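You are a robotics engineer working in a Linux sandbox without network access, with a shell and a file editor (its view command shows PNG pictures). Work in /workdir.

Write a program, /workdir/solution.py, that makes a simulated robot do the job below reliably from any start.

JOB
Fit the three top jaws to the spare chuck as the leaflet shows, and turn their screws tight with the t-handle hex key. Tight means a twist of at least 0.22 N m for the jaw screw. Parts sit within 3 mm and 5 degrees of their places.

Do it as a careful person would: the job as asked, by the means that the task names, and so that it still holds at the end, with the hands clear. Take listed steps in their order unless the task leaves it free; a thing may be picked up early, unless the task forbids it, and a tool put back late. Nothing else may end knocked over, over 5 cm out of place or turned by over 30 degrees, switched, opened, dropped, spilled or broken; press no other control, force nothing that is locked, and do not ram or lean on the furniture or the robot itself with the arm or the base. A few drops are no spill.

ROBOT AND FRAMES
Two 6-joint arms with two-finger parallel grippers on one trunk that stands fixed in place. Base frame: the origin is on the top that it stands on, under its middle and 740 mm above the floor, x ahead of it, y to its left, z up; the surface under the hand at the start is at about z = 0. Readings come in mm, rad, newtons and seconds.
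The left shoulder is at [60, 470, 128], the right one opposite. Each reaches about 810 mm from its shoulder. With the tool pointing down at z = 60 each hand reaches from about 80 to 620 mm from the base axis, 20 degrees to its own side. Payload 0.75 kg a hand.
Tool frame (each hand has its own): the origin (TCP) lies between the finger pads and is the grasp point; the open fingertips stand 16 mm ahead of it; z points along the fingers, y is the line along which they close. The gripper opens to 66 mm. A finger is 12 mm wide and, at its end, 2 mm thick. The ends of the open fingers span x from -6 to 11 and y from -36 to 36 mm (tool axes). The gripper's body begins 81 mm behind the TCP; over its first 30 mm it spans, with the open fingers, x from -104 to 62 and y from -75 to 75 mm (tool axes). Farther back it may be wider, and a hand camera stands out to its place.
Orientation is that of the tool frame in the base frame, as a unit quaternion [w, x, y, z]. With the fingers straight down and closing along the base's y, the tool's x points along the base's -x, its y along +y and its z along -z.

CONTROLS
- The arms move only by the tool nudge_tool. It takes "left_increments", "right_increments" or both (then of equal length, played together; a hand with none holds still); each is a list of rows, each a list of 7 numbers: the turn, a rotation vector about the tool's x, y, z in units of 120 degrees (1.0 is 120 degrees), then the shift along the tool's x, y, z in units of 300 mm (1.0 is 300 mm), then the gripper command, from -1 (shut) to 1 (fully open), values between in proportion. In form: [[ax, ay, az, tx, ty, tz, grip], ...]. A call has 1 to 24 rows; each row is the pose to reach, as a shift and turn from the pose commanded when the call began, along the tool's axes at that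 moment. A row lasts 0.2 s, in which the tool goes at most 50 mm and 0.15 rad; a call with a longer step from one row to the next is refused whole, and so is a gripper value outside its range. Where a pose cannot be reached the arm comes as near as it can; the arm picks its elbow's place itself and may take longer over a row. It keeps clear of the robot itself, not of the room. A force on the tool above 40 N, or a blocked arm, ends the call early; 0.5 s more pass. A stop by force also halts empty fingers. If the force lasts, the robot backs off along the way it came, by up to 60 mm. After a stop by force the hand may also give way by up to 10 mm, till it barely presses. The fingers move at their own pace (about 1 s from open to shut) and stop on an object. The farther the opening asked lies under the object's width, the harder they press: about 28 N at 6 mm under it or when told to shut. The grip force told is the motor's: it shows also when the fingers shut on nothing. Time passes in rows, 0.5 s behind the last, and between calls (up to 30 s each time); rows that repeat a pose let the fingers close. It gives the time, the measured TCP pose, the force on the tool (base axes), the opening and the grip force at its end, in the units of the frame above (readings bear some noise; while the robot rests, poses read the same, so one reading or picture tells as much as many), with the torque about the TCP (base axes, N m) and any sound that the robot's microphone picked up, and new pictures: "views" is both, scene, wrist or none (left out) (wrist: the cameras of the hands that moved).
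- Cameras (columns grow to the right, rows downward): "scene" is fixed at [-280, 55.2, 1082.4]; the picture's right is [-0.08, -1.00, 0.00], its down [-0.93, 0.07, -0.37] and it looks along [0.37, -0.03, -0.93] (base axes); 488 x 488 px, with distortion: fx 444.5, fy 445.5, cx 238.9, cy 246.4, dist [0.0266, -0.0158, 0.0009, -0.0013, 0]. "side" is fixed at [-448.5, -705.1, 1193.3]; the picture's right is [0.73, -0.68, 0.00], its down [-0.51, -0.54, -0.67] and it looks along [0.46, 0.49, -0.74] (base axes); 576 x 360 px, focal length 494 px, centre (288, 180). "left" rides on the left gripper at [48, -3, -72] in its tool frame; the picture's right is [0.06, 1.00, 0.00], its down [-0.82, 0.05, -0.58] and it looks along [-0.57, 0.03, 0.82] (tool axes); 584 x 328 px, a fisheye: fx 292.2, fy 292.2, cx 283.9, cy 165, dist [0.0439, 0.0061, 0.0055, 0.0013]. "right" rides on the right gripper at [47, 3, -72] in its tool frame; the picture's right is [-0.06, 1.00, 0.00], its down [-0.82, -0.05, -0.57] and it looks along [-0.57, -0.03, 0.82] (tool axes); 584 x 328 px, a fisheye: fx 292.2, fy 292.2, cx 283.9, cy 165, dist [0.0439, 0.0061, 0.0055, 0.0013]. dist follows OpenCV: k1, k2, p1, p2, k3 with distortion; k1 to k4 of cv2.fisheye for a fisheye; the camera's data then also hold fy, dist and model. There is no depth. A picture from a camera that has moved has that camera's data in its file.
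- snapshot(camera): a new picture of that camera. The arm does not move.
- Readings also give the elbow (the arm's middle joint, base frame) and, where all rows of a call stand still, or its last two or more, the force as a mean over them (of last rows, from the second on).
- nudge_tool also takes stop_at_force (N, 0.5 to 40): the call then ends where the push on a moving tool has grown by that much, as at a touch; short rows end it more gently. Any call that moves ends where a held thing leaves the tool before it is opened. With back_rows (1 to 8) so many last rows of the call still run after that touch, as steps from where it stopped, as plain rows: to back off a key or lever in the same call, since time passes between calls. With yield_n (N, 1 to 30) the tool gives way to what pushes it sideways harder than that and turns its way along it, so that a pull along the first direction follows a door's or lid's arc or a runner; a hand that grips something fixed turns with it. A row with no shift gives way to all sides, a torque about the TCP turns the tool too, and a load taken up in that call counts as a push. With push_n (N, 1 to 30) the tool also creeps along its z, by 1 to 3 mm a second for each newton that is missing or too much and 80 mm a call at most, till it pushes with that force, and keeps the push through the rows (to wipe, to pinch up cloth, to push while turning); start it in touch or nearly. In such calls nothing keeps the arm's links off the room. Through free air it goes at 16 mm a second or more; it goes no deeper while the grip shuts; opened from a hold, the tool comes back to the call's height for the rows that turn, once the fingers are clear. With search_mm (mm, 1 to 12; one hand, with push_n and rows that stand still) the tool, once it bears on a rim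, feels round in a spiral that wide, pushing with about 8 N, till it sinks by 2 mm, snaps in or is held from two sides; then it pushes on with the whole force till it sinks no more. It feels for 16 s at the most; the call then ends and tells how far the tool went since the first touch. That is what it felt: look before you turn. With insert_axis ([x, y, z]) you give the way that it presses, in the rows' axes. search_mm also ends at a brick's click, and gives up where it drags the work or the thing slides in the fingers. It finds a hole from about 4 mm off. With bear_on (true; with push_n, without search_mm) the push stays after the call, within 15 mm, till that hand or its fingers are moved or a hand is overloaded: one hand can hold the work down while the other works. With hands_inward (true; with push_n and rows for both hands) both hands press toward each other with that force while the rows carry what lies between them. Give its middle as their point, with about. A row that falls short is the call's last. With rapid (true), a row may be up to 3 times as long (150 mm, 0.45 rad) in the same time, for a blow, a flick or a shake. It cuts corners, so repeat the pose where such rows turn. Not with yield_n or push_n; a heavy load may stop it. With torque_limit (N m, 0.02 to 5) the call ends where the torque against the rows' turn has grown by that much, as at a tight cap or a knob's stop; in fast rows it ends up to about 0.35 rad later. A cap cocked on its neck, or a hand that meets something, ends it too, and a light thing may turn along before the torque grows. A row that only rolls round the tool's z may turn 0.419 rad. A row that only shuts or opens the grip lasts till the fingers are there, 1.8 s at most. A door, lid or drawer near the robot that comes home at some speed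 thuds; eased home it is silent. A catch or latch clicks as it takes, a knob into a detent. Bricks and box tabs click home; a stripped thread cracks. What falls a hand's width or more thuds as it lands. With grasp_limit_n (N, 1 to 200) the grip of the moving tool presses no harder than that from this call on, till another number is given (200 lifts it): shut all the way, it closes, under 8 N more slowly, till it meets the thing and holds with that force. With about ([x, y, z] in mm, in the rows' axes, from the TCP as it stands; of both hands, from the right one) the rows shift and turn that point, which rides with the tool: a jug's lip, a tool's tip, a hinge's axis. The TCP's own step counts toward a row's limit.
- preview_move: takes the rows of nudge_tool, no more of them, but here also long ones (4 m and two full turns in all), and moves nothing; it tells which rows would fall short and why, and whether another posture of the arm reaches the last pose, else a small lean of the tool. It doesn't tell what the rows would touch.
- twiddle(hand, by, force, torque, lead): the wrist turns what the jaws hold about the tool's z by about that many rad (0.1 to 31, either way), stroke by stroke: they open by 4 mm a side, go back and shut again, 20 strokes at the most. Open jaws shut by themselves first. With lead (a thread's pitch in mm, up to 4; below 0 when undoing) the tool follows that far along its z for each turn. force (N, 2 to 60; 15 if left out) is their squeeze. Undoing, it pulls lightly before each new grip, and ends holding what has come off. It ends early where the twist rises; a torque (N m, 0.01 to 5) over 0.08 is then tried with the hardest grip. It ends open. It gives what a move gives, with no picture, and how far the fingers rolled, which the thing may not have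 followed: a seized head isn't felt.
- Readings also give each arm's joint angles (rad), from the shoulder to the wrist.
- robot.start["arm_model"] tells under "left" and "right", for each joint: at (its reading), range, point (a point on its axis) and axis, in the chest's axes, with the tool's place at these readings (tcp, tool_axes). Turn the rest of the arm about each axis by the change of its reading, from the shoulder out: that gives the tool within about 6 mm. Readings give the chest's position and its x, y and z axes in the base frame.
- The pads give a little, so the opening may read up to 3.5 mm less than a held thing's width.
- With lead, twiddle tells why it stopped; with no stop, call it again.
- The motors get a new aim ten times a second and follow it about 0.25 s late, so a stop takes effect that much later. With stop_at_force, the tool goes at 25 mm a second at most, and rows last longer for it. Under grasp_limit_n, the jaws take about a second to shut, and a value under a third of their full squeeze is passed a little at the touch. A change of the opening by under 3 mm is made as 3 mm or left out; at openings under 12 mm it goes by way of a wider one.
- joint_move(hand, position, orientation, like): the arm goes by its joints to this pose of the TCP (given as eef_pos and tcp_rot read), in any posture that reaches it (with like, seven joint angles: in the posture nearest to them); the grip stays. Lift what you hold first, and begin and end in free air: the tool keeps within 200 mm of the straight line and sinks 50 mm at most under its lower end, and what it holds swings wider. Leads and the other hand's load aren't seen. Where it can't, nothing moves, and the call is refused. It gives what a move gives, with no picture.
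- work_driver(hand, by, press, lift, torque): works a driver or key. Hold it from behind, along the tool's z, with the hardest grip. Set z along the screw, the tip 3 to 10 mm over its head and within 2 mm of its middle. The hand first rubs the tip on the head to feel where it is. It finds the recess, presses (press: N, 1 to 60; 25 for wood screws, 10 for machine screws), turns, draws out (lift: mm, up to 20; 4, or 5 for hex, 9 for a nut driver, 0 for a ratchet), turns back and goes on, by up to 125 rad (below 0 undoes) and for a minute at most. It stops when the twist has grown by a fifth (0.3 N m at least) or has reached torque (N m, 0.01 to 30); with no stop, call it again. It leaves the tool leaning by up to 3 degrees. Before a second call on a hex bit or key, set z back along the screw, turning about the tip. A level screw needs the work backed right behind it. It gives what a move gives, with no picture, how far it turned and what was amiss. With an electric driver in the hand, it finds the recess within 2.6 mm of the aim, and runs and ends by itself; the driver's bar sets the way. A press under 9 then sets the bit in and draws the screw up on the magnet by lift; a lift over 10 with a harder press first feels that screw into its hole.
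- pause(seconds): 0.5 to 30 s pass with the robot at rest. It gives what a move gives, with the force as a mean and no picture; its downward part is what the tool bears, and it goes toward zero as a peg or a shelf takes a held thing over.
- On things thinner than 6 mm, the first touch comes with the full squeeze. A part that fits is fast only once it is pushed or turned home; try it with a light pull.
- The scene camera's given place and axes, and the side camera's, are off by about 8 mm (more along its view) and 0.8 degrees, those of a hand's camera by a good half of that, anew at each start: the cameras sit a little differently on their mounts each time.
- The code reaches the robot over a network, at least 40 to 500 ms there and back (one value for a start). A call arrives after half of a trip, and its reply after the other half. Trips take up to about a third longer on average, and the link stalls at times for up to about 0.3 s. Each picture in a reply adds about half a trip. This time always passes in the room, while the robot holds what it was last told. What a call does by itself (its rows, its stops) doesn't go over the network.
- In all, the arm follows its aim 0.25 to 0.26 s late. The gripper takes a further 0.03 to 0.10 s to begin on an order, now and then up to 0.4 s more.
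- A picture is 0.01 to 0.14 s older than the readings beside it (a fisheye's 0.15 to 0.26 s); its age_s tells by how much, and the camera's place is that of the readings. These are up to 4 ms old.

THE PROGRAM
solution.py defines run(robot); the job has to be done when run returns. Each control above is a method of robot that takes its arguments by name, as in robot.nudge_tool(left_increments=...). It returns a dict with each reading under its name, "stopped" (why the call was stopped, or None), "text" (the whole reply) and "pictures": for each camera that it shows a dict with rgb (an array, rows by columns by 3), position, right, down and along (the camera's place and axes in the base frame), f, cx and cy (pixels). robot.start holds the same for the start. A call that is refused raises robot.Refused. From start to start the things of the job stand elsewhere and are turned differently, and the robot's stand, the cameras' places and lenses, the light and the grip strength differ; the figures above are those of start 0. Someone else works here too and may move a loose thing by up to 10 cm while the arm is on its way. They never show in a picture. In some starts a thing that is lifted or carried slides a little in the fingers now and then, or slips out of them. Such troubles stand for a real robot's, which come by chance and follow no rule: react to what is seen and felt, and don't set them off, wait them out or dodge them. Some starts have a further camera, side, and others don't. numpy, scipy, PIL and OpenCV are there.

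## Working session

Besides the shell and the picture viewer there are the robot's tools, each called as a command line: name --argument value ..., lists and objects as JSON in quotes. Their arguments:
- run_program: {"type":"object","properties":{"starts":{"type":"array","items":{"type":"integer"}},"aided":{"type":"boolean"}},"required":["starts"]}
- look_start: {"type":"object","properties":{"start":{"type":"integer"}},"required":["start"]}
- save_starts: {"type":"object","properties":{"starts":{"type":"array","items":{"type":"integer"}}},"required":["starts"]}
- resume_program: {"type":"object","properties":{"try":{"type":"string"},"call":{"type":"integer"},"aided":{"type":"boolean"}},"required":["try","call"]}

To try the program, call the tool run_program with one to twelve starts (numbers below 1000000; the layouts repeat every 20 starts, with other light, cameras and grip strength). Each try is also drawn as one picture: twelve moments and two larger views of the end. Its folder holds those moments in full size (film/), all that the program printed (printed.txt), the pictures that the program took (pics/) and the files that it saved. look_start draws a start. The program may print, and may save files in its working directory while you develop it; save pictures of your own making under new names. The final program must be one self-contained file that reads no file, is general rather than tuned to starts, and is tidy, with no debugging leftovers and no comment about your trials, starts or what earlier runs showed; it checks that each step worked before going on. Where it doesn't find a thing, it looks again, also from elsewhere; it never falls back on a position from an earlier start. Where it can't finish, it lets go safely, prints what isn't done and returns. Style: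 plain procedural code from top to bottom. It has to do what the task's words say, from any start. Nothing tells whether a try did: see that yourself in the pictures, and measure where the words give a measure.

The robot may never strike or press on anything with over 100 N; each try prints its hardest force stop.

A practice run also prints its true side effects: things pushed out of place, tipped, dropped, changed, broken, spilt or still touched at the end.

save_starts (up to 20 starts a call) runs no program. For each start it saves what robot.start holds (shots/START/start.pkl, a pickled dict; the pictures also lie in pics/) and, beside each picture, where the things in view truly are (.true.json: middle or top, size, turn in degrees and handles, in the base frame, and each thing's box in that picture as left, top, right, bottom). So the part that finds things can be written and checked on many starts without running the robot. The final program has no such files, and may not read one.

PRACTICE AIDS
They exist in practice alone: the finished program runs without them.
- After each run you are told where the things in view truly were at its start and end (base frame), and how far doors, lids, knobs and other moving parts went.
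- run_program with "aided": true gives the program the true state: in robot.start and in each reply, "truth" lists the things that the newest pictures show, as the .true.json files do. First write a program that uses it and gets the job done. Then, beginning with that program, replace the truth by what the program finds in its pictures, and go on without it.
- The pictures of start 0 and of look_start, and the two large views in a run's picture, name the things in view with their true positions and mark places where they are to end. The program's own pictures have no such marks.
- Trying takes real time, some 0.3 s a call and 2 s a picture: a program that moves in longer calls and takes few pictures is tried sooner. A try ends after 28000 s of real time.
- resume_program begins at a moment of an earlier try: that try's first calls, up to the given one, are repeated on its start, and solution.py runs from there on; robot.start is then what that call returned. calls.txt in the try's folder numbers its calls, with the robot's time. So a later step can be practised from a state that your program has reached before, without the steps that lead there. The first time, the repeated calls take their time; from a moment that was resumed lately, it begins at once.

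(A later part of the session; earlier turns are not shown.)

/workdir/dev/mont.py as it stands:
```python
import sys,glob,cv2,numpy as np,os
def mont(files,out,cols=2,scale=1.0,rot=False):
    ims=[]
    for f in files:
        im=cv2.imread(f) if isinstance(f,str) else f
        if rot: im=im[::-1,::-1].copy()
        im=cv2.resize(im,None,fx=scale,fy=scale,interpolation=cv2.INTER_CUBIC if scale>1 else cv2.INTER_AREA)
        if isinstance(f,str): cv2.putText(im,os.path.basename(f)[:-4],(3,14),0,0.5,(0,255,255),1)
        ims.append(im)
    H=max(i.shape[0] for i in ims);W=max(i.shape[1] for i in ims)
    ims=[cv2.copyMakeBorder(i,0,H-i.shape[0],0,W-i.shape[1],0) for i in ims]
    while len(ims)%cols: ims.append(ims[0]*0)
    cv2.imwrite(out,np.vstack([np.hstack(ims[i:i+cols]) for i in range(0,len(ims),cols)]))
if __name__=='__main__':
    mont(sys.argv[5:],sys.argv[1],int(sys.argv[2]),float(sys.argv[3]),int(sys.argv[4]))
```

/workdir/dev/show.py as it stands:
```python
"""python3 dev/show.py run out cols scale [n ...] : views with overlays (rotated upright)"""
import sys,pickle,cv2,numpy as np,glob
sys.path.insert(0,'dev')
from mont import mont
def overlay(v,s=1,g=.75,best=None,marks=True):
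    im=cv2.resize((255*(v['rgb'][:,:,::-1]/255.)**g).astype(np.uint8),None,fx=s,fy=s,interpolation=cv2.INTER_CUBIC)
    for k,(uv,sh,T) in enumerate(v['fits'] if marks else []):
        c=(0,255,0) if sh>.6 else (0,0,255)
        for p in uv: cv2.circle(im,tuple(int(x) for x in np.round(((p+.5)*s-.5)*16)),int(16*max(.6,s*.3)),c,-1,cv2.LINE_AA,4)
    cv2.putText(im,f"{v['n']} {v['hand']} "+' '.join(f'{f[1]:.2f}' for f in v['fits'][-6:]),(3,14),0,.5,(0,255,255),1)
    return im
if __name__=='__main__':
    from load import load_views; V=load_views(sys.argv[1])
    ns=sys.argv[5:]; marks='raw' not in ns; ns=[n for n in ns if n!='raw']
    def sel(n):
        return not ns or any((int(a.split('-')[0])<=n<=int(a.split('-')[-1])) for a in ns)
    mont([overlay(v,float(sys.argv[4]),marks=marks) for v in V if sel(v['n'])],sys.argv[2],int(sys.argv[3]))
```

```bash
cd /workdir; python3 dev/show.py 043_start91 v/a.png 2 1.1 562-590; for r in 102 93; do sed -n '/key held/,/checkpoint tight/p' runs/043_start$r/dev.txt | sed '/checkpoint tight/q' | grep -vE "  tip |miss |over |STOP" | sed 's/rest \[[^]]*\]//; s/yaw.*lean//' | cut -c1-100; done
```

```text
[620 779s] key held 9.2 (0.2,-0.1,52.7  179.9)
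[629 796s] arc 60 120
[641 812s] sighted [-1.3 -0.6  4.7  0.2  1.5  0.5]  load [-1.1 -0.4 57.4]
[646 818s] down (1.0,-1.1,29.6  1.0) 31.7
[647 821s]     [1.2 0.3] [ 0.8  1.8 28.3] [2.7, 7.7, 8.0] -0.01 9.2 1.2
[648 824s]     [ 1.1 -0. ] [ 2.2  1.6 28.3] [-0.3, -0.4, 1.3] 0.0 9.2 1.6
[649 827s]     [ 0.9 -0.8] [ 2.9  2.5 28.3] [0.7, 0.7, 3.3] -0.01 9.2 2.2
[650 830s]     [1.1 0.7] [ 0.1  0.9 28.1] [0.6, 2.9, 8.6] -0.01 9.2 2.2
[664 850s] sighted [ 0.5 -0.4 -0.8 -0.1  0.6 -0.1]  load [-0.6 -0.8 56.6]
[668 856s] down (-0.5,-0.3,31.3  0.5) 30.5
[669 859s]     [0.2 0.7] [ 0.7  0.1 27.7] [0.3, 0.9, -1.7] 0.04 9.2 0.3
[670 862s]     [ 0.9 -1.1] [ 1.6 -0.6 27.6] [1.1, 2.1, 2.4] 0.01 9.2 0.4
[671 865s]     [ 0.6 -1.4] [ 1.7  0.7 28.4] [0.9, 1.9, 4.5] -0.01 9.2 1.2
[672 868s]     [0.7 0.3] [-0.1  1.2 28.5] [0.4, 1.3, 4.2] 0.01 9.2 1.5
[686 889s] sighted [ 1.1  0.6 -0.6  0.  -0.4 -0.1]  load [ 0.5 -0.2 55.9]
[689 893s] down (0.5,0.7,30.9  0.4) 30.121078545405187
[690 896s]     [0.9 0.2] [ 0.5  0.9 29.1] [0.2, 6.4, 2.9] -0.01 9.2 0.8
[691 899s]     [0.  0.3] [ 0.3 -0.5 27.8] [0.3, -0.6, -0.6] 0.01 9.2 0.8
[692 902s]     [-0.1 -0.8] [ 0.5 -0.1 27.8] [0.9, 1.9, 4.6] -0.01 9.2 1.2
[693 905s]     [ 0.6 -0.9] [ 0.8 -0.2 28. ] [-1.3, -4.8, 1.0] -0.03 9.2 1.1
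[707 925s] sighted [ 0.9 -1.  -0.2 -0.1  1.1 -0. ]  load [ 1.5 -1.2 55.7]
[709 928s] down (-0.1,0.4,28.9  0.9) 29.702446261703262
[710 932s]     [ 1.8 -0.9] [ 2.2  0.8 29. ] [0.4, 0.8, 0.0] 0.04 9.2 1.4
[711 935s]     [ 1.4 -1.4] [ 1.3 -1.3 28.9] [0.1, -3.9, -2.2] 0.03 9.2 1.8
[725 954s] sighted [-0.4  1.2 -0.3  0.4 -0.7 -0. ]  load [ 1.1  0.  55.4]
[728 958s] down (-0.5,0.1,29.3  0.7) 29.702446261703262
[729 961s]     [-0.1 -1.2] [-0.7 -0.2 29.3] [-0.4, 0.9, 3.5] 0.01 9.2 0.2
[730 964s]     [-1.9 -0.9] [-0.9 -2.1 29. ] [-1.7, -7.7, -2.6] 0.04 9.2 0.2
[744 982s] sighted [ 0.9 -0.6  0.5 -0.6  0.4  0. ]  load [ 2.  -0.6 55.9]
[749 989s] down (-0.0,-0.7,27.2  1.1) 29.702446261703262
[750 992s]     [ 1.4 -2.9] [ 1.  -1.6 27.4] [-1.0, -4.2, -2.1] -0.02 9.2 0.9
[751 995s]     [-1.2 -2.3] [ 0.9 -2.  22.4] [-0.1, -3.8, 0.4] 0.05 9.2 1.5
[752 998s]     [ 0.3 -1.4] [ 0.3 -1.6 22.2] [0.1, -5.4, 3.2] 0.04 9.2 1.3
[753 1001s]     [ 1.8 -2. ] [-0.2 -0.  21.5] [-2.3, -14.3, -4.7] 0.03 9.0 0.8
[767 1022s] sighted [-1.9  0.5 -0.8 -0.2 -1.3 -0.1]  load [ 0.1 -0.1 55.1]
[770 1026s] down (-0.8,0.4,28.0  0.2) 28.502446261703263
[771 1030s]     [-0.6  0.2] [ 0.9 -0.2 27.5] [0.9, 6.4, 4.2] 0.01 9.0 1.0
[772 1033s]     [ 0.8 -0.3] [ 0.6 -0.  26.1] [-0.6, -1.2, -1.1] 0.03 9.0 1.1
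[773 1035s]     [ 0.4 -0.9] [ 1.2  0.2 21.5] [-0.3, -0.3, 3.2] 0.03 9.0 1.1
[774 1038s]     [ 1.1 -0.8] [ 1.2 -0.8 21.6] [-0.8, -6.4, -3.6] 0.01 9.0 1.0
[788 1059s] sighted [ 0.3 -0.7 -0.5  0.   0.4 -0.1]  load [ 0.4 -0.7 54.5]
[792 1064s] down (0.8,0.8,29.2  0.5) 27.8
[793 1068s]     [1.8 0.5] [ 3.   0.8 27.5] [0.9, 6.3, 8.6] 0.01 8.8 0.7
[794 1071s]     [ 3.  -0.2] [ 1.6 -0.8 27.7] [-0.2, 0.5, 0.5] 0.02 8.8 0.7
[808 1090s] sighted [ 0.3  0.6  0.4  0.5 -0.5  0. ]  load [ 0.7 -0.1 54.9]
[813 1096s] down (-0.4,-1.0,28.4  0.2) 29.165980454611798
[814 1099s]     [-0.  -1.8] [ 0.1 -0.5 22.6] [-1.1, -1.1, -3.6] 0.03 8.8 0.4
[815 1102s]     [-0.7 -0.7] [-0.4 -1.  22.1] [0.1, 0.4, -3.1] 0.05 8.8 0.5
[816 1105s]     [-0.5 -0.8] [ 0.1  0.2 20.6] [-0.9, -7.1, -3.0] 0.04 8.8 1.0
[817 1108s]     [ 0.5 -0.6] [ 0.3  1.3 19.9] [0.2, 2.1, 10.7] 0.0 8.8 1.2
[831 1129s] sighted [-1.5 -0.3 -0.4 -0.4  0.6 -0. ]  load [-0.8 -0.4 54.5]
[833 1132s] down (-0.0,-0.4,26.7  0.7) 27.9659804546118
[834 1136s]     [0.2 0.6] [ 0.8 -0.4 23.2] [-0.5, -1.2, -2.4] 0.04 8.8 0.4
[835 1138s]     [ 1.3 -1.4] [ 1.1  0.4 20.7] [-0.5, 0.5, -0.2] 0.01 8.8 0.7
[836 1141s]     [ 0.4 -1. ] [ 1.7 -1.2 19.7] [-1.8, -7.8, -10.4] 0.18 8.8 0.7
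[837 1143s]     [ 0.7 -1.5] [ 1.7 -1.5 19.5] [0.3, -2.0, 0.5] 0.02 8.8 0.9
[844 1148s] twists [0.02, 0.36, 0.43, 0.43, 0.46, 0.51, 0.51] 8.8
[852 1157s] socket [-0.1  0.1 22.3] [-1.2  2.4  2.8]
[852 1157s] checkpoint tight852
[676 797s] key held 9.5 (0.0,-0.4,53.4  179.7)
[685 812s] arc 60 120
[697 828s] sighted [-0.9 -1.   1.7 -0.3 -0.   0.2]  load [-0.7 -0.5 55.1]
[698 830s] down (-0.2,2.7,32.7  0.2) 31.7
[699 834s]     [0.2 3.7] [ 0.3  2.9 30.9] [2.1, 6.5, 4.3] 0.04 9.4 1.1
[700 836s]     [1.4 2.8] [ 1.1  1.3 31. ] [1.6, 4.2, 2.6] 0.04 9.4 1.2
[714 854s] sighted [-0.1  0.3 -0.2 -0.3  0.9 -0. ]  load [-0.8 -0.2 54.9]
[719 861s] down (-0.4,1.4,30.9  0.3) 31.7
[720 864s]     [-0.4  2.3] [ 0.1  1.2 30.9] [0.6, 3.7, 4.8] 0.03 9.5 0.5
[721 867s]     [1.1 1.4] [ 0.4  0.5 30.7] [1.0, 4.1, 7.3] 0.05 9.5 0.5
[735 886s] sighted [-0.   1.   0.9  0.5 -0.4  0.1]  load [-0.8  0.8 55.8]
[737 889s] down (-0.1,0.3,30.3  0.6) 31.7
[738 892s]     [-1.2  1.1] [ 0.6 -0.4 25. ] [1.1, -0.9, 1.7] 0.04 9.4 0.1
[739 895s]     [1.6 0.1] [ 0.6  1.5 23.4] [0.7, 0.6, 6.9] 0.03 9.4 0.0
[740 898s]     [1.2 0.5] [ 1.9  1.  22.8] [1.7, 2.1, 7.4] 0.07 9.4 0.1
[741 901s]     [1.  0.3] [ 1.4 -1.2 22.5] [-0.6, -2.1, -1.2] 0.03 9.4 0.1
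[755 922s] sighted [ 1.  -1.3 -1.5 -0.3 -0.  -0.2]  load [ 0.1 -0.5 54.3]
[757 925s] down (-0.1,1.1,29.9  0.2) 30.5
[758 929s]     [0.5 1.1] [ 1.4  0.3 28.2] [0.5, -0.1, -0.4] 0.0 9.4 0.0
[759 932s]     [ 1.1 -0.1] [ 1.4 -0.6 24.8] [1.6, 0.1, 3.4] 0.02 9.4 0.2
[760 934s]     [ 0.9 -0.5] [ 0.5 -0.6 23.7] [1.7, 0.1, 5.2] 0.03 9.4 0.2
[761 937s]     [ 0.7 -0.2] [ 0.3 -0.4 22.6] [1.7, 0.5, 6.0] 0.01 9.4 0.1
[775 959s] sighted [ 0.2  0.7  0.6  0.5 -0.   0.1]  load [ 0.3  0.2 54.9]
[778 963s] down (-0.7,-0.1,27.5  0.4) 29.3
[779 967s]     [-0.9 -0.5] [ 0.3 -0.4 26.4] [0.8, -1.0, 6.5] 0.02 9.2 0.2
[780 970s]     [ 0.  -0.3] [-0.7 -0.6 26. ] [-0.7, -2.6, -0.1] 0.03 9.2 0.0
[781 972s]     [-0.4 -0.4] [-0.5  0.6 20.9] [1.1, 0.8, 11.1] 0.04 9.4 0.2
[782 975s]     [-0.1  0.2] [-0.4  0.3 20.4] [1.1, 1.8, 4.5] 0.04 9.2 0.2
[796 996s] sighted [-0.9 -0.4 -1.3 -0.7  0.3 -0.1]  load [-0.6 -0.1 53.6]
[799 1000s] down (0.5,0.6,27.8  0.3) 28.1
[800 1004s]     [0.5 1.4] [-1.4  0.3 27.8] [-0.5, -2.4, -1.1] 0.03 9.2 0.5
[801 1007s]     [-0.6  0.5] [-1.8  0.7 27.9] [-0.6, 0.9, 9.8] 0.01 9.2 0.3
[815 1025s] sighted [-0.1  0.5  0.5  0.5 -0.1  0.1]  load [-0.6  0.4 54.1]
[820 1032s] down (0.2,1.2,27.8  0.1) 28.1
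[821 1036s]     [-0.4  1.8] [-0.8 -0.5 27. ] [0.2, -1.0, -0.9] 0.04 9.2 0.3
[822 1038s]     [-0.3  0.2] [-0.7  0.8 27. ] [-0.9, -1.5, 0.7] 0.03 9.1 0.2
[836 1057s] sighted [-0.2 -0.7 -0.2 -0.2  0.5 -0. ]  load [-0.8 -0.3 53.8]
[841 1063s] down (-0.3,1.1,28.2  0.6) 28.1
[842 1067s]     [-0.1  2.2] [-0.6  0.6 27. ] [-0.1, 1.5, 7.6] 0.02 9.1 0.6
[843 1070s]     [0.5 0.6] [ 0.2  0.8 26.9] [-0.9, -1.6, -0.5] 0.0 9.1 0.5
[857 1088s] sighted [-1.5  0.4 -1.2  0.4 -0.6 -0.1]  load [-2.3  0.  52.6]
[862 1094s] down (1.4,-0.0,26.8  1.2) 28.21266646365143
[863 1098s]     [0.7 2.7] [ 1.3  0.3 26.4] [0.5, 0.3, 7.7] 0.02 9.1 0.2
[864 1101s]     [3.8 1.6] [ 1.1 -0.  26.3] [-0.2, -0.6, 4.4] 0.03 9.0 0.8
[878 1119s] sighted [ 0.1 -0.3  0.6  0.   0.2  0.1]  load [-2.2 -0.3 53.2]
[883 1126s] down (-0.3,-0.3,25.2  1.3) 28.21266646365143
[884 1129s]     [-0.6  2.5] [ 0.5  0.8 20.8] [1.3, -0.2, 8.6] 0.07 9.1 0.2
[885 1132s]     [ 2.3 -0.3] [ 0.9  0.8 20.3] [-1.2, -5.2, 0.3] 0.07 8.8 0.5
[886 1134s]     [ 0.3 -0.9] [ 1.9  1.1 20. ] [0.8, 2.2, 2.6] -0.02 8.8 0.3
[896 1142s] twists [0.01, 0.27, 0.31, 0.35, 0.36, 0.4, 0.37, 0.43, 0.47, 0.51] 9.0
[904 1150s] socket [ 0.1 -0.7 21.7] [-2.2 -1.3  1.8]
[904 1150s] checkpoint tight904
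```

View /workdir/v/a.png

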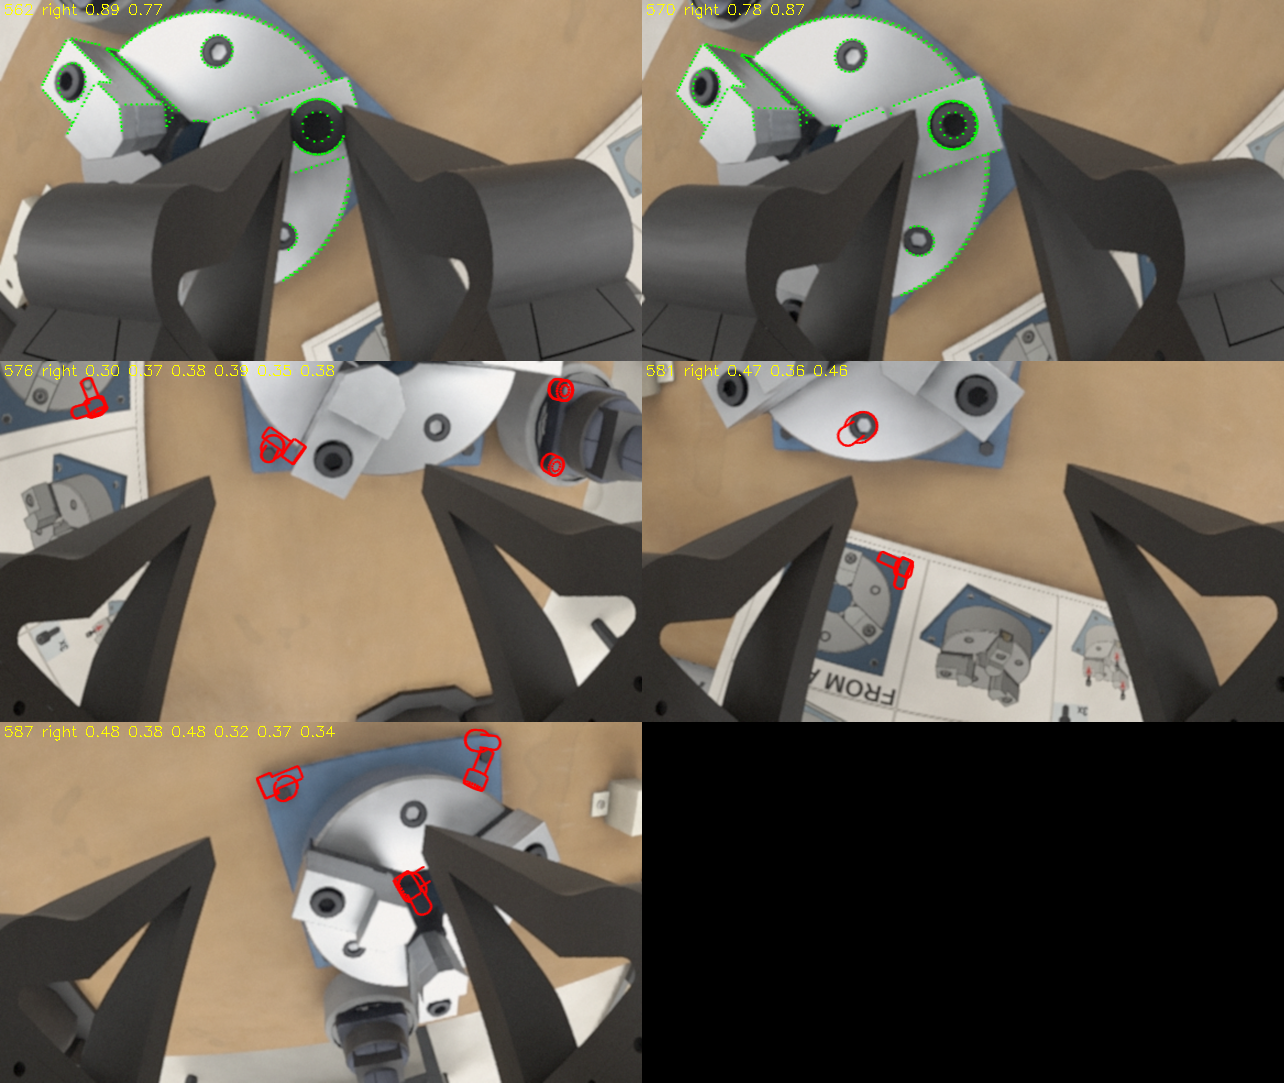

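```bash
cd /workdir && ls && cat build.sh && wc -l src/* && ls runs | tail -20
```

```text
build.sh
dev
pics
runs
shots
solution.py
src
src_025
src_031
src_039
start0
v
#!/bin/bash
# usage: build.sh            -> final program
#        build.sh dev/xx.py  -> with hooks and that file
cd /workdir
cat src/[1-9]*.py > /tmp/sol.py
if [ -n "$1" ]; then cat dev/hook.py "$@" >> /tmp/sol.py; fi
python3 -m pyflakes /tmp/sol.py 2>/dev/null | grep -v redefinition | head
python3 -c "import ast;ast.parse(open('/tmp/sol.py').read())" && cp /tmp/sol.py solution.py
  172 src/1_geometry.py
  104 src/2_models.py
  177 src/3_vision.py
  190 src/4_arms.py
  280 src/5_survey.py
  311 src/6_handling.py
  201 src/7_fitting.py
   99 src/8_screws.py
  349 src/9_key.py
 1883 total
039_start85
039_start86
039_start87
039_start88
039_start89
040_start86
041_start87
042_start87
043_start102
043_start86
043_start90
043_start91
043_start92
043_start93
043_start94
043_start95
043_start96
043_start97
043_start98
043_start99
```

```bash
cd /workdir && cat src/1_* src/2_* src/3_*
```

```text
"""Fits the three top jaws to the chuck: T-nuts, jaws, screws, then the hex key.

Lengths are in mm and poses are 4 x 4 matrices. Things are found by laying edge models over the
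pictures of the hand cameras.
"""
import cv2
import numpy as np
from scipy.optimize import least_squares
from scipy.spatial import ConvexHull
from scipy.spatial.transform import Rotation


class Failed(Exception):
    """A step that could not be done."""


class Slipped(Exception):
    """What the hand held has left it."""


# ------------------------------------------------------------------ poses

def frame(R=np.eye(3), p=(0, 0, 0)):
    T = np.eye(4)
    T[:3, :3], T[:3, 3] = R, p
    return T


def shift(x=0, y=0, z=0):
    return frame(p=(x, y, z))


def turn(axis, degrees):
    c, s = np.cos(np.radians(degrees)), np.sin(np.radians(degrees))
    i, j = {"x": (1, 2), "y": (2, 0), "z": (0, 1)}[axis]
    T = np.eye(4)
    T[i, i], T[i, j], T[j, i], T[j, j] = c, -s, s, c
    return T


def inv(T):
    return frame(T[:3, :3].T, -T[:3, :3].T @ T[:3, 3])


def apply(T, points):
    return np.asarray(points, float) @ T[:3, :3].T + T[:3, 3]


def exp(v):
    """The pose of a rotation vector (rad) and a shift."""
    return frame(Rotation.from_rotvec(v[:3]).as_matrix(), v[3:])


def log(T):
    return np.r_[Rotation.from_matrix(T[:3, :3]).as_rotvec(), T[:3, 3]]


def unit(v):
    return v / (np.linalg.norm(v, axis=-1, keepdims=True) + 1e-12)


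def yaw_of(T):
    return np.degrees(np.arctan2(T[1, 0], T[0, 0]))


def lean_of(T):
    return np.degrees(np.arccos(np.clip(T[2, 2], -1, 1)))


def level(T):
    """The same place and heading, standing upright."""
    return shift(*T[:3, 3]) @ turn("z", yaw_of(T))


def apart(A, B):
    return np.linalg.norm(A[:2, 3] - B[:2, 3])


def down(tilt=0):
    """A tool that points down, with its camera toward +x and its body leaning that way by tilt degrees."""
    return turn("y", tilt) @ turn("x", 180)


# ------------------------------------------------------------------ shapes
# A shape has convex solids (rows of bounding planes), samples of its sharp edges (point, direction) and
# round bodies (clouds of points), which show only their outline.

def hull(points):
    return np.unique(np.round(ConvexHull(np.array(points, float)).equations, 6), axis=0)


def prism(plan, z0, z1):
    return hull([(x, y, z) for x, y in plan for z in (z0, z1)])


def box(x0, x1, y0, y1, z0, z1):
    return prism([(x0, y0), (x1, y0), (x1, y1), (x0, y1)], z0, z1)


def drum(radius, z0, z1):
    return prism(ring(radius, 0, 20)[:, :2], z0, z1)


def cylinder(radius, z0, z1):
    return np.vstack([ring(radius, z, 32)[:, :3] for z in (z0, z1)])


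def line(a, b, count):
    a, b = np.array(a, float), np.array(b, float)
    s = (np.arange(count)[:, None] + 1) / (count + 1)
    return np.hstack([a + s * (b - a), np.tile(unit(b - a), (count, 1))])


def ring(radius, z, count, x=0, y=0, first=0, last=360):
    a = np.radians(first + (np.arange(count) + 0.5) * (last - first) / count)
    c, s, o = np.cos(a), np.sin(a), np.zeros(count)
    return np.column_stack([x + radius * c, y + radius * s, o + z, -s, c, o])


def both_sides(edges):
    return edges + [e * [1, -1, 1, 1, -1, 1] for e in edges]


def shape(solids, edges, rounds=()):
    return {"solids": list(solids), "edges": np.vstack([np.zeros((0, 6)), *edges]), "rounds": list(rounds)}


def placed(model, T):
    e = model["edges"]
    return shape([s @ inv(T) for s in model["solids"]], [np.hstack([apply(T, e[:, :3]), e[:, 3:] @ T[:3, :3].T])],
                 [apply(T, cloud) for cloud in model["rounds"]])


def joined(*models):
    return shape([s for m in models for s in m["solids"]], [m["edges"] for m in models],
                 [cloud for m in models for cloud in m["rounds"]])


def points_of(model):
    return np.vstack([model["edges"][:, :3], *model["rounds"]])


def outline(cloud, eye):
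    """Edge samples along the outline that a convex body shows to the eye."""
    sight = cloud - eye
    axis = unit(sight.mean(0))
    flat = sight @ np.linalg.svd(axis[None])[2][1:].T / (sight @ axis)[:, None]
    corners = ConvexHull(flat).vertices
    corners = np.r_[corners, corners[0]]
    length = np.r_[0, np.cumsum(np.linalg.norm(np.diff(flat[corners], axis=0), axis=1))]
    at = np.linspace(0, length[-1], 60, endpoint=False)
    k = np.searchsorted(length, at, side="right") - 1
    a, b = cloud[corners[k]], cloud[corners[k + 1]]
    return np.hstack([a + (b - a) * ((at - length[k]) / (length[k + 1] - length[k]))[:, None], unit(b - a)])


def hidden(points, eye, solids, grow=-0.05):
    """Which points have one of the solids between them and the eye."""
    out = np.zeros(len(points), bool)
    for planes in solids:
        start = points @ planes[:, :3].T + planes[:, 3] - grow
        rate = (eye - points) @ planes[:, :3].T
        t = -start / np.where(np.abs(rate) < 1e-9, 1e-9, rate)
        out |= np.where(rate < 0, t, 0).max(1).clip(0) < np.where(rate > -1e-9, t, 1).min(1).clip(None, 1)
    return out


def gap(points, solids):
    """About the least distance between the points and the solids."""
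    return min([(points @ s[:, :3].T + s[:, 3]).max(1).min() for s in solids], default=np.inf)


def finger_shape(width):
    """The two fingers in the tool's frame."""
    h = width / 2
    tip = [(8.3, h - 0.1, 13.8), (-1.5, h - 0.1, 13.7), (8.3, h + 2, 13.8), (-1.5, h + 2, 13.7)]
    blade = tip + [(x, h + y, -40) for x in (19, -21.3) for y in (4, 25.2)]
    root = [(x, h + y, z) for x, z in ((20, -30), (29, -41), (29, -66), (-27, -66), (-21, -33)) for y in (3, 27)]
    edges = [line(tip[0], tip[1], 6), line(tip[2], (18.95, h + 25.24, -40), 40)[:30],
             line(tip[1], (-21.27, h + 5.37, -40), 40)[:36]]
    return shape([hull(np.array(p) * [1, side, 1]) for p in (blade, root) for side in (1, -1)], both_sides(edges))


def chuck_shape():
    """Origin: on the axis, level with the tops of the master jaws. One of them lies along +x."""
    w, neck, foot, inner, end, mouth = 15, 6.5, 9.2, 24.1, 53.8, 82.9
    face, lip, floor, bottom = -7.8, -7.3, -15.4, -21.8
    sector = [(20, 15.2), *ring(80.5, 0, 14, first=7.3, last=112.7)[:, :2], (3.2, 24.9)]
    solids = [box(inner, end, -w, w, bottom, 0), box(end, mouth, -w, w, bottom, floor),
              box(36.3, 43.8, -w, w, -1, 2.7), prism(sector, -60, face)]
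    for side in (1, -1):
        solids += [box(end, mouth, side * neck, side * w, lip, 0), box(end, mouth, side * foot, side * w, floor, -7)]
    edges = both_sides([
        line((inner, w, 0), (36.3, w, 0), 4), line((43.8, w, 0), (mouth, w, 0), 18),
        line((36.3, w, 2.7), (43.8, w, 2.7), 3), line((inner, w + 0.1, face), (77, w + 0.1, face), 22),
        line((end, neck, 0), (mouth, neck, 0), 14), line((mouth, neck, 0), (mouth, w, 0), 4),
        line((mouth, w, bottom), (mouth, w, 0), 9), line((mouth, neck, lip), (mouth, neck, 0), 3),
        line((mouth, foot, lip), (mouth, foot, floor), 3)])
    for x, y, z, count in ((inner, w, 0, 10), (end, neck, 0, 6), (mouth, w, bottom, 12), (mouth, foot, floor, 8),
                           (36.3, w, 2.7, 8), (43.8, w, 2.7, 8)):
        edges.append(line((x, -y, z), (x, y, z), count))
    edges += [ring(8.6, face, 24, 30, 51.96), ring(80.55, face, 40, first=13, last=107),
              ring(82.25, face - 2.3, 40, first=13, last=107), ring(23, face, 6, first=43, last=77)]
    chuck = joined(*[placed(shape(solids, edges), turn("z", a)) for a in (0, 120, 240)])
    return shape(chuck["solids"] + [drum(82, -80, -22)], [chuck["edges"]])


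def nut_shape():
    """Origin: the middle of the underside."""
    half, foot, neck, shoulder, top = 15, 8.3, 5.75, 7, 18.3
    edges = [line((-half, y, z), (half, y, z), 14)
             for y, z in ((neck, top), (neck, shoulder), (foot, shoulder), (foot, 0))]
    for x in (-half, half):
        edges += [line((x, neck, shoulder), (x, neck, top), 5), line((x, foot, 0), (x, foot, shoulder), 3),
                  line((x, neck, shoulder), (x, foot, shoulder), 1), line((x, 0, top), (x, neck, top), 4),
                  line((x, 0, 0), (x, foot, 0), 5)]
    solids = [box(-half, half, -foot, foot, 0, shoulder), box(-half, half, -neck, neck, 0, top)]
    return shape(solids, both_sides(edges) + [ring(4.72, top, 20), ring(4.72, 0, 20)])


def jaw_shape():
    """Origin: the middle of the underside. The nose points to -x."""
    nose, corner, step, back, w, tip, low, high = -31.5, -21.6, -5.85, 31.5, 14.9, 4.9, 27.8, 39.8
    plan = [(nose, -tip), (corner, -w), (step, -w), (step, w), (corner, w), (nose, tip)]
    edges = [line(*e) for e in (
        ((nose, tip, high), (corner, w, high), 7), ((corner, w, high), (step, w, high), 8),
        ((step, 0, high), (step, w, high), 6), ((nose, 0, high), (nose, tip, high), 3),
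        ((step, w, low), (back, w, low), 16), ((back, 0, low), (back, w, low), 7),
        ((step, 0, low), (step, w, low), 5), ((step, w, low), (step, w, high), 4),
        ((back, w, 0), (back, w, low), 8), ((corner, w, 0), (corner, w, high), 8),
        ((nose, tip, 0), (nose, tip, high), 8), ((-9, w, 0), (back, w, 0), 8),
        ((nose, tip, 0), (corner, w, 0), 4), ((nose, 0, 0), (nose, tip, 0), 2), ((back, 6.5, 0), (back, w, 0), 3),
        ((-17.9, w, 3.3), (-9, w, 3.3), 4), ((back, 0, 3.3), (back, 6.5, 3.3), 3))]
    solids = [prism(plan, 0, high), box(step - 1, back, -w, w, 0, low)]
    return shape(solids, both_sides(edges) + [ring(9.2, low, 24, 15.1)])


def screw_shapes():
    """The head alone and the whole screw. Origin: the tip."""
    head = shape([drum(7.9, 20, 29.9)], [ring(7.9, 30, 24), ring(4.3, 30, 12)], [cylinder(8, 20, 30)])
    return head, joined(head, shape([drum(4.7, 0, 21)], [], [cylinder(4.8, 0, 20.5)]))


def key_shape():
    """Origin: the tip. The handle lies along x."""
    size, fillet = np.array([41.7, 8.8, 10.9]), np.array([5.6, 5.1, 5.1])
    ball = unit(np.array([p for p in np.ndindex(4, 4, 4) if any(p)], float))
    corners = 2 * np.array(list(np.ndindex(2, 2, 2))) - 1
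    handle = np.vstack([c * (size - fillet + fillet * ball) for c in corners]) + [0, 0, 91]
    core = np.vstack([c * (size - 0.1 - fillet * (1 - np.eye(3))) for c in corners]) + [0, 0, 91]
    return shape([hull(core), drum(3.8, 0, 81)], [], [handle, cylinder(3.9, 0, 81)])


def laid(model, across, angle):
    """The model's pose when it is turned so and lies on the table, with its middle over the origin."""
    T = turn("y", angle) @ turn("z", across)
    points = apply(T, points_of(model))
    return shift(*-(points.min(0) + points.max(0))[:2] / 2, -points[:, 2].min()) @ T


CHUCK, NUT, JAW, KEY = chuck_shape(), nut_shape(), jaw_shape(), key_shape()
SCREW_HEAD, SCREW = screw_shapes()
MODELS = {"nut": NUT, "jaw": JAW, "screw": SCREW, "key": KEY}
RESTS = {kind: [laid(MODELS[kind], *way) for way in ways] for kind, ways in (
    ("nut", [(0, 0), (90, 102.7), (0, 90), (0, 180)]),
    ("jaw", [(0, 0), (90, 90), (90, -90), (0, 90), (0, -90), (0, 162.2)]),
    ("screw", [(0, 81), (0, 180)]),
    ("key", [(90, 87)]))}
CHUCK_HEIGHT, FACE_HEIGHT, PLATE_HEIGHT, RACK_HEIGHT = 78.3, 70.5, 12, 25.7
NUT_SEAT = shift(68.8, 0, -15.4) @ turn("z", 180)
JAW_SEAT = shift(53.6, 0, 0)
HOLE = shift(68.7)
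SEATS = {"nut": NUT_SEAT, "jaw": JAW_SEAT, "screw": HOLE @ shift(z=2)}
JAWED_CHUCK = joined(CHUCK, *[placed(JAW, turn("z", a) @ JAW_SEAT) for a in (0, 120, 240)])


# ------------------------------------------------------------------ pictures
# A view is a hand camera's picture together with the arm's state when it was taken.

def project(view, P):
    """Pixels of points that are given in the fisheye camera's frame."""
    k = view["dist"]
    r = np.hypot(P[..., 0], P[..., 1]) + 1e-9
    a = np.arctan2(r, P[..., 2])
    b = a * a
    s = a * (1 + b * (k[0] + b * (k[1] + b * (k[2] + b * k[3])))) / r
    return np.stack([view["f"] * P[..., 0] * s + view["cx"], view["fy"] * P[..., 1] * s + view["cy"]], -1)


def rays(view, pixels):
    """Unit rays through the pixels, in the camera's frame."""
    K = np.array([[view["f"], 0, view["cx"]], [0, view["fy"], view["cy"]], [0, 0, 1.0]])
    xy = cv2.fisheye.undistortPoints(np.asarray(pixels, float).reshape(-1, 1, 2), K, np.asarray(view["dist"], float))
    return unit(np.column_stack([xy.reshape(-1, 2), np.ones(len(xy))]))


def sample(image, pixels):
    xy = np.asarray(pixels, np.float32)
    out = cv2.remap(image, xy.reshape(len(xy), -1, 2), None, cv2.INTER_LINEAR, borderMode=cv2.BORDER_REPLICATE)
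    return out.reshape(xy.shape[:-1] + image.shape[2:])


def in_sight(view, P):
    """Which points of the camera's frame show in the picture, clear of the fingers and what they hold."""
    rows, columns = view["rgb"].shape[:2]
    uv = project(view, P)
    ok = (P[:, 2] > 5) & (uv > 3).all(1) & (uv < [columns - 4, rows - 4]).all(1)
    ok[ok] = ~hidden(P[ok], np.zeros(3), view["blocked"], 0.6)
    return ok


def behind(view, things):
    """The view, with what lies behind these (model, pose) pairs left out."""
    solids = [s @ inv(inv(view["camera"]) @ T) for model, T in things for s in model["solids"]]
    return dict(view, blocked=view["blocked"] + solids)


def visible_edges(view, model, T):
    """Point, pixel and normal of the edge samples that show. T: the model in the camera's frame."""
    eye = inv(T)[:3, 3]
    e = np.vstack([model["edges"], *[outline(cloud, eye) for cloud in model["rounds"]]])
    P = apply(T, e[:, :3])
    uv = project(view, P)
    along = project(view, P + 0.2 * e[:, 3:] @ T[:3, :3].T) - uv
    i = np.flatnonzero(in_sight(view, P) & (np.linalg.norm(along, axis=1) * P[:, 2] > 0.05 * view["f"]))
    i = i[~hidden(e[i, :3], eye, model["solids"])]
    return e[i, :3], uv[i], unit(along[i]) @ [[0, 1], [-1, 0]]


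def find_steps(view, uv, normal, reach):
    """The offset along each normal to the likeliest step in colour, and how clear that step is."""
    s = np.arange(-np.ceil(reach) - 1, np.ceil(reach) + 1.1, 0.5)
    tangent = normal @ [[0, 1], [-1, 0]]
    grid = (uv[:, None, None] + s[None, :, None, None] * normal[:, None, None]
            + np.arange(-2, 3)[None, None, :, None] * tangent[:, None, None])
    profile = sample(view["smooth"], grid).mean(2)
    slope = np.linalg.norm(profile[:, 2:] - profile[:, :-2], axis=2)
    left, mid, right = slope[:, :-2], slope[:, 1:-1], slope[:, 2:]
    clear = np.clip(mid / (7 + 0.07 * np.linalg.norm(profile[:, 2:-2], axis=2)), 0, 4)
    score = np.where((mid >= left) & (mid > right), np.sqrt(clear), 0) * np.exp(-(s[2:-2] / reach) ** 2)
    r, k = np.arange(len(uv)), score.argmax(1)
    bend = np.minimum(left[r, k] - 2 * mid[r, k] + right[r, k], -1e-6)
    offset = s[2:-2][k] + 0.25 * np.clip((left[r, k] - right[r, k]) / bend, -1, 1)
    return offset, np.where(score[r, k] > 0, np.clip(clear[r, k] - 0.25, 0, 1), 0)


def crowded(uv, normal):
    """Which samples have another edge running close beside them."""
    d = uv[None] - uv[:, None]
    across = np.abs((d * normal[:, None]).sum(2))
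    near = ((d * d).sum(2) < 36) & (across > 0.7) & (across < 3)
    return (near & (np.abs(normal @ normal.T) > 0.9)).any(1)


def fit(view, model, T, prior, spread, reaches=(5, 4, 3, 2, 2)):
    """Draws the model's edges onto the picture's. Poses are in the camera's frame.

    spread: how far the model may lie from the prior, in degrees and mm of its own axes.
    Gives the pose, the share of the visible edges that were found, and the pose's information matrix.
    """
    pull = np.diag(1 / np.r_[np.radians(spread[:3]), spread[3:]] ** 2)
    nudges = [exp(d) for d in np.eye(6) * 1e-4]
    for reach in reaches:
        P, uv, normal = visible_edges(view, model, T)
        if len(P) < 12:
            return T, 0.0, pull
        offset, clear = find_steps(view, uv, normal, reach)
        weight = clear * np.where(crowded(uv, normal), 0.2, 1)
        target = uv + offset[:, None] * normal
        for _ in range(3):
            now = project(view, apply(T, P))
            error = ((target - now) * normal).sum(1)
            J = np.column_stack([((project(view, apply(T @ d, P)) - now) * normal).sum(1) / 1e-4 for d in nudges])
            w = weight / (1 + (error / (0.3 * reach)) ** 2) ** 2
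            H = J.T @ (w[:, None] * J) + pull
            T = T @ exp(np.linalg.solve(H, J.T @ (w * error) + pull @ log(inv(T) @ prior)))
    return T, float(np.sum(np.minimum(2 * clear, 1) * (np.abs(error) < 1.0)) / (len(P) + 5)), H


def edge_maps(image, border):
    """How clear an edge is at each pixel, for eight directions of its normal."""
    image = cv2.GaussianBlur(image, (0, 0), 0.8)
    gx, gy = cv2.Sobel(image, -1, 1, 0, scale=0.125), cv2.Sobel(image, -1, 0, 1, scale=0.125)
    floor = 4 + 0.03 * np.linalg.norm(image, axis=2)
    xx, xy, yy = (gx * gx).sum(2), (gx * gy).sum(2), (gy * gy).sum(2)
    total = xx + yy + 1e-6
    maps = []
    for a in np.arange(8) * np.pi / 8:
        c, s = np.cos(a), np.sin(a)
        part = ((xx * c * c + 2 * xy * c * s + yy * s * s) / total) ** 3
        maps.append(cv2.GaussianBlur((part * total / (total + floor ** 2)).astype(np.float32), (0, 0), 1.0))
    return np.pad(maps, ((0, 0), (border, border), (border, border)))


def direction_index(normal):
    return np.round(np.arctan2(normal[:, 1], normal[:, 0]) * 8 / np.pi).astype(int) % 8


def slide(view, model, poses, pixels):
    """Of the poses, each slid over the picture by up to so many pixels, the ones that lie best on edges."""
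    if "maps" not in view:
        view["maps"] = edge_maps(view["smooth"], 64)
    found = []
    for T in poses:
        P, uv, normal = visible_edges(view, model, T)
        if len(P) < 12:
            continue
        total = sum(view["maps"][d, v - pixels:v + pixels + 1, u - pixels:u + pixels + 1]
                    for d, (u, v) in zip(direction_index(normal), np.round(uv).astype(int) + 64)) / (len(P) + 10)
        v, u = np.unravel_index(total.argmax(), total.shape)
        a, b = rays(view, [uv.mean(0), uv.mean(0) + [u - pixels, v - pixels]])
        distance = np.linalg.norm(apply(T, P).mean(0))
        found.append((total[v, u], frame(p=(b - a) * distance) @ T))
    return [T for _, T in sorted(found, key=lambda item: -item[0])[:2]]


def locate(view, model, guess, spread, pixels=0, variants=(np.eye(4),)):
    """Finds a model near a guess of its pose in the base frame. Gives what fit gives, in the base frame."""
    prior = inv(view["camera"]) @ guess
    starts = [prior @ V for V in variants]
    if pixels:
        starts = slide(view, model, starts, pixels)
    fits = [fit(view, model, T, prior @ turn("z", yaw_of(inv(prior) @ T) if spread[2] > 45 else 0), spread)
            for T in starts or [prior]]
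    T, share, H = max(fits, key=lambda item: item[1])
    return view["camera"] @ T, share, H


def find_rings(view, z, radius, count, cell=1.0):
    """The places on the level z that look most like a circle of this radius."""
    eye = view["camera"][:3, 3]
    reach = 1.5 * (eye[2] - z)
    cell = max(cell, reach / 300)
    x, y = np.meshgrid(np.arange(-reach, reach, cell) + eye[0], np.arange(-reach, reach, cell) + eye[1])
    P = apply(inv(view["camera"]), np.stack([x, y, np.full_like(x, z)], -1))
    coarse = P[::3, ::3]
    seen = in_sight(view, coarse.reshape(-1, 3)).reshape(coarse.shape[:2]).astype(np.uint8)
    seen = cv2.resize(cv2.erode(seen, np.ones((3, 3))), x.shape[::-1], interpolation=cv2.INTER_NEAREST)
    border = int(radius / cell) + 2
    maps = edge_maps(sample(view["smooth"], project(view, P)), border) * np.pad(seen, border)
    points = ring(radius / cell, 0, 32)[:, :2]
    total = sum(maps[d, v:v + len(x), u:u + len(x)]
                for d, (u, v) in zip(direction_index(points), np.round(points).astype(int) + border)) / 32
    total = total.astype(np.float32)
    peaks = np.argwhere((total == cv2.dilate(total, np.ones((2 * border + 1,) * 2))) & (total > 0.1))
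    return [np.array([x[v, u], y[v, u], z]) for v, u in sorted(peaks, key=lambda p: -total[p[0], p[1]])[:count]]


def colours(view, T, points):
    """The colours at points of a thing whose pose is T."""
    return sample(view["smooth"], project(view, apply(inv(view["camera"]) @ T, points))) + 1
```

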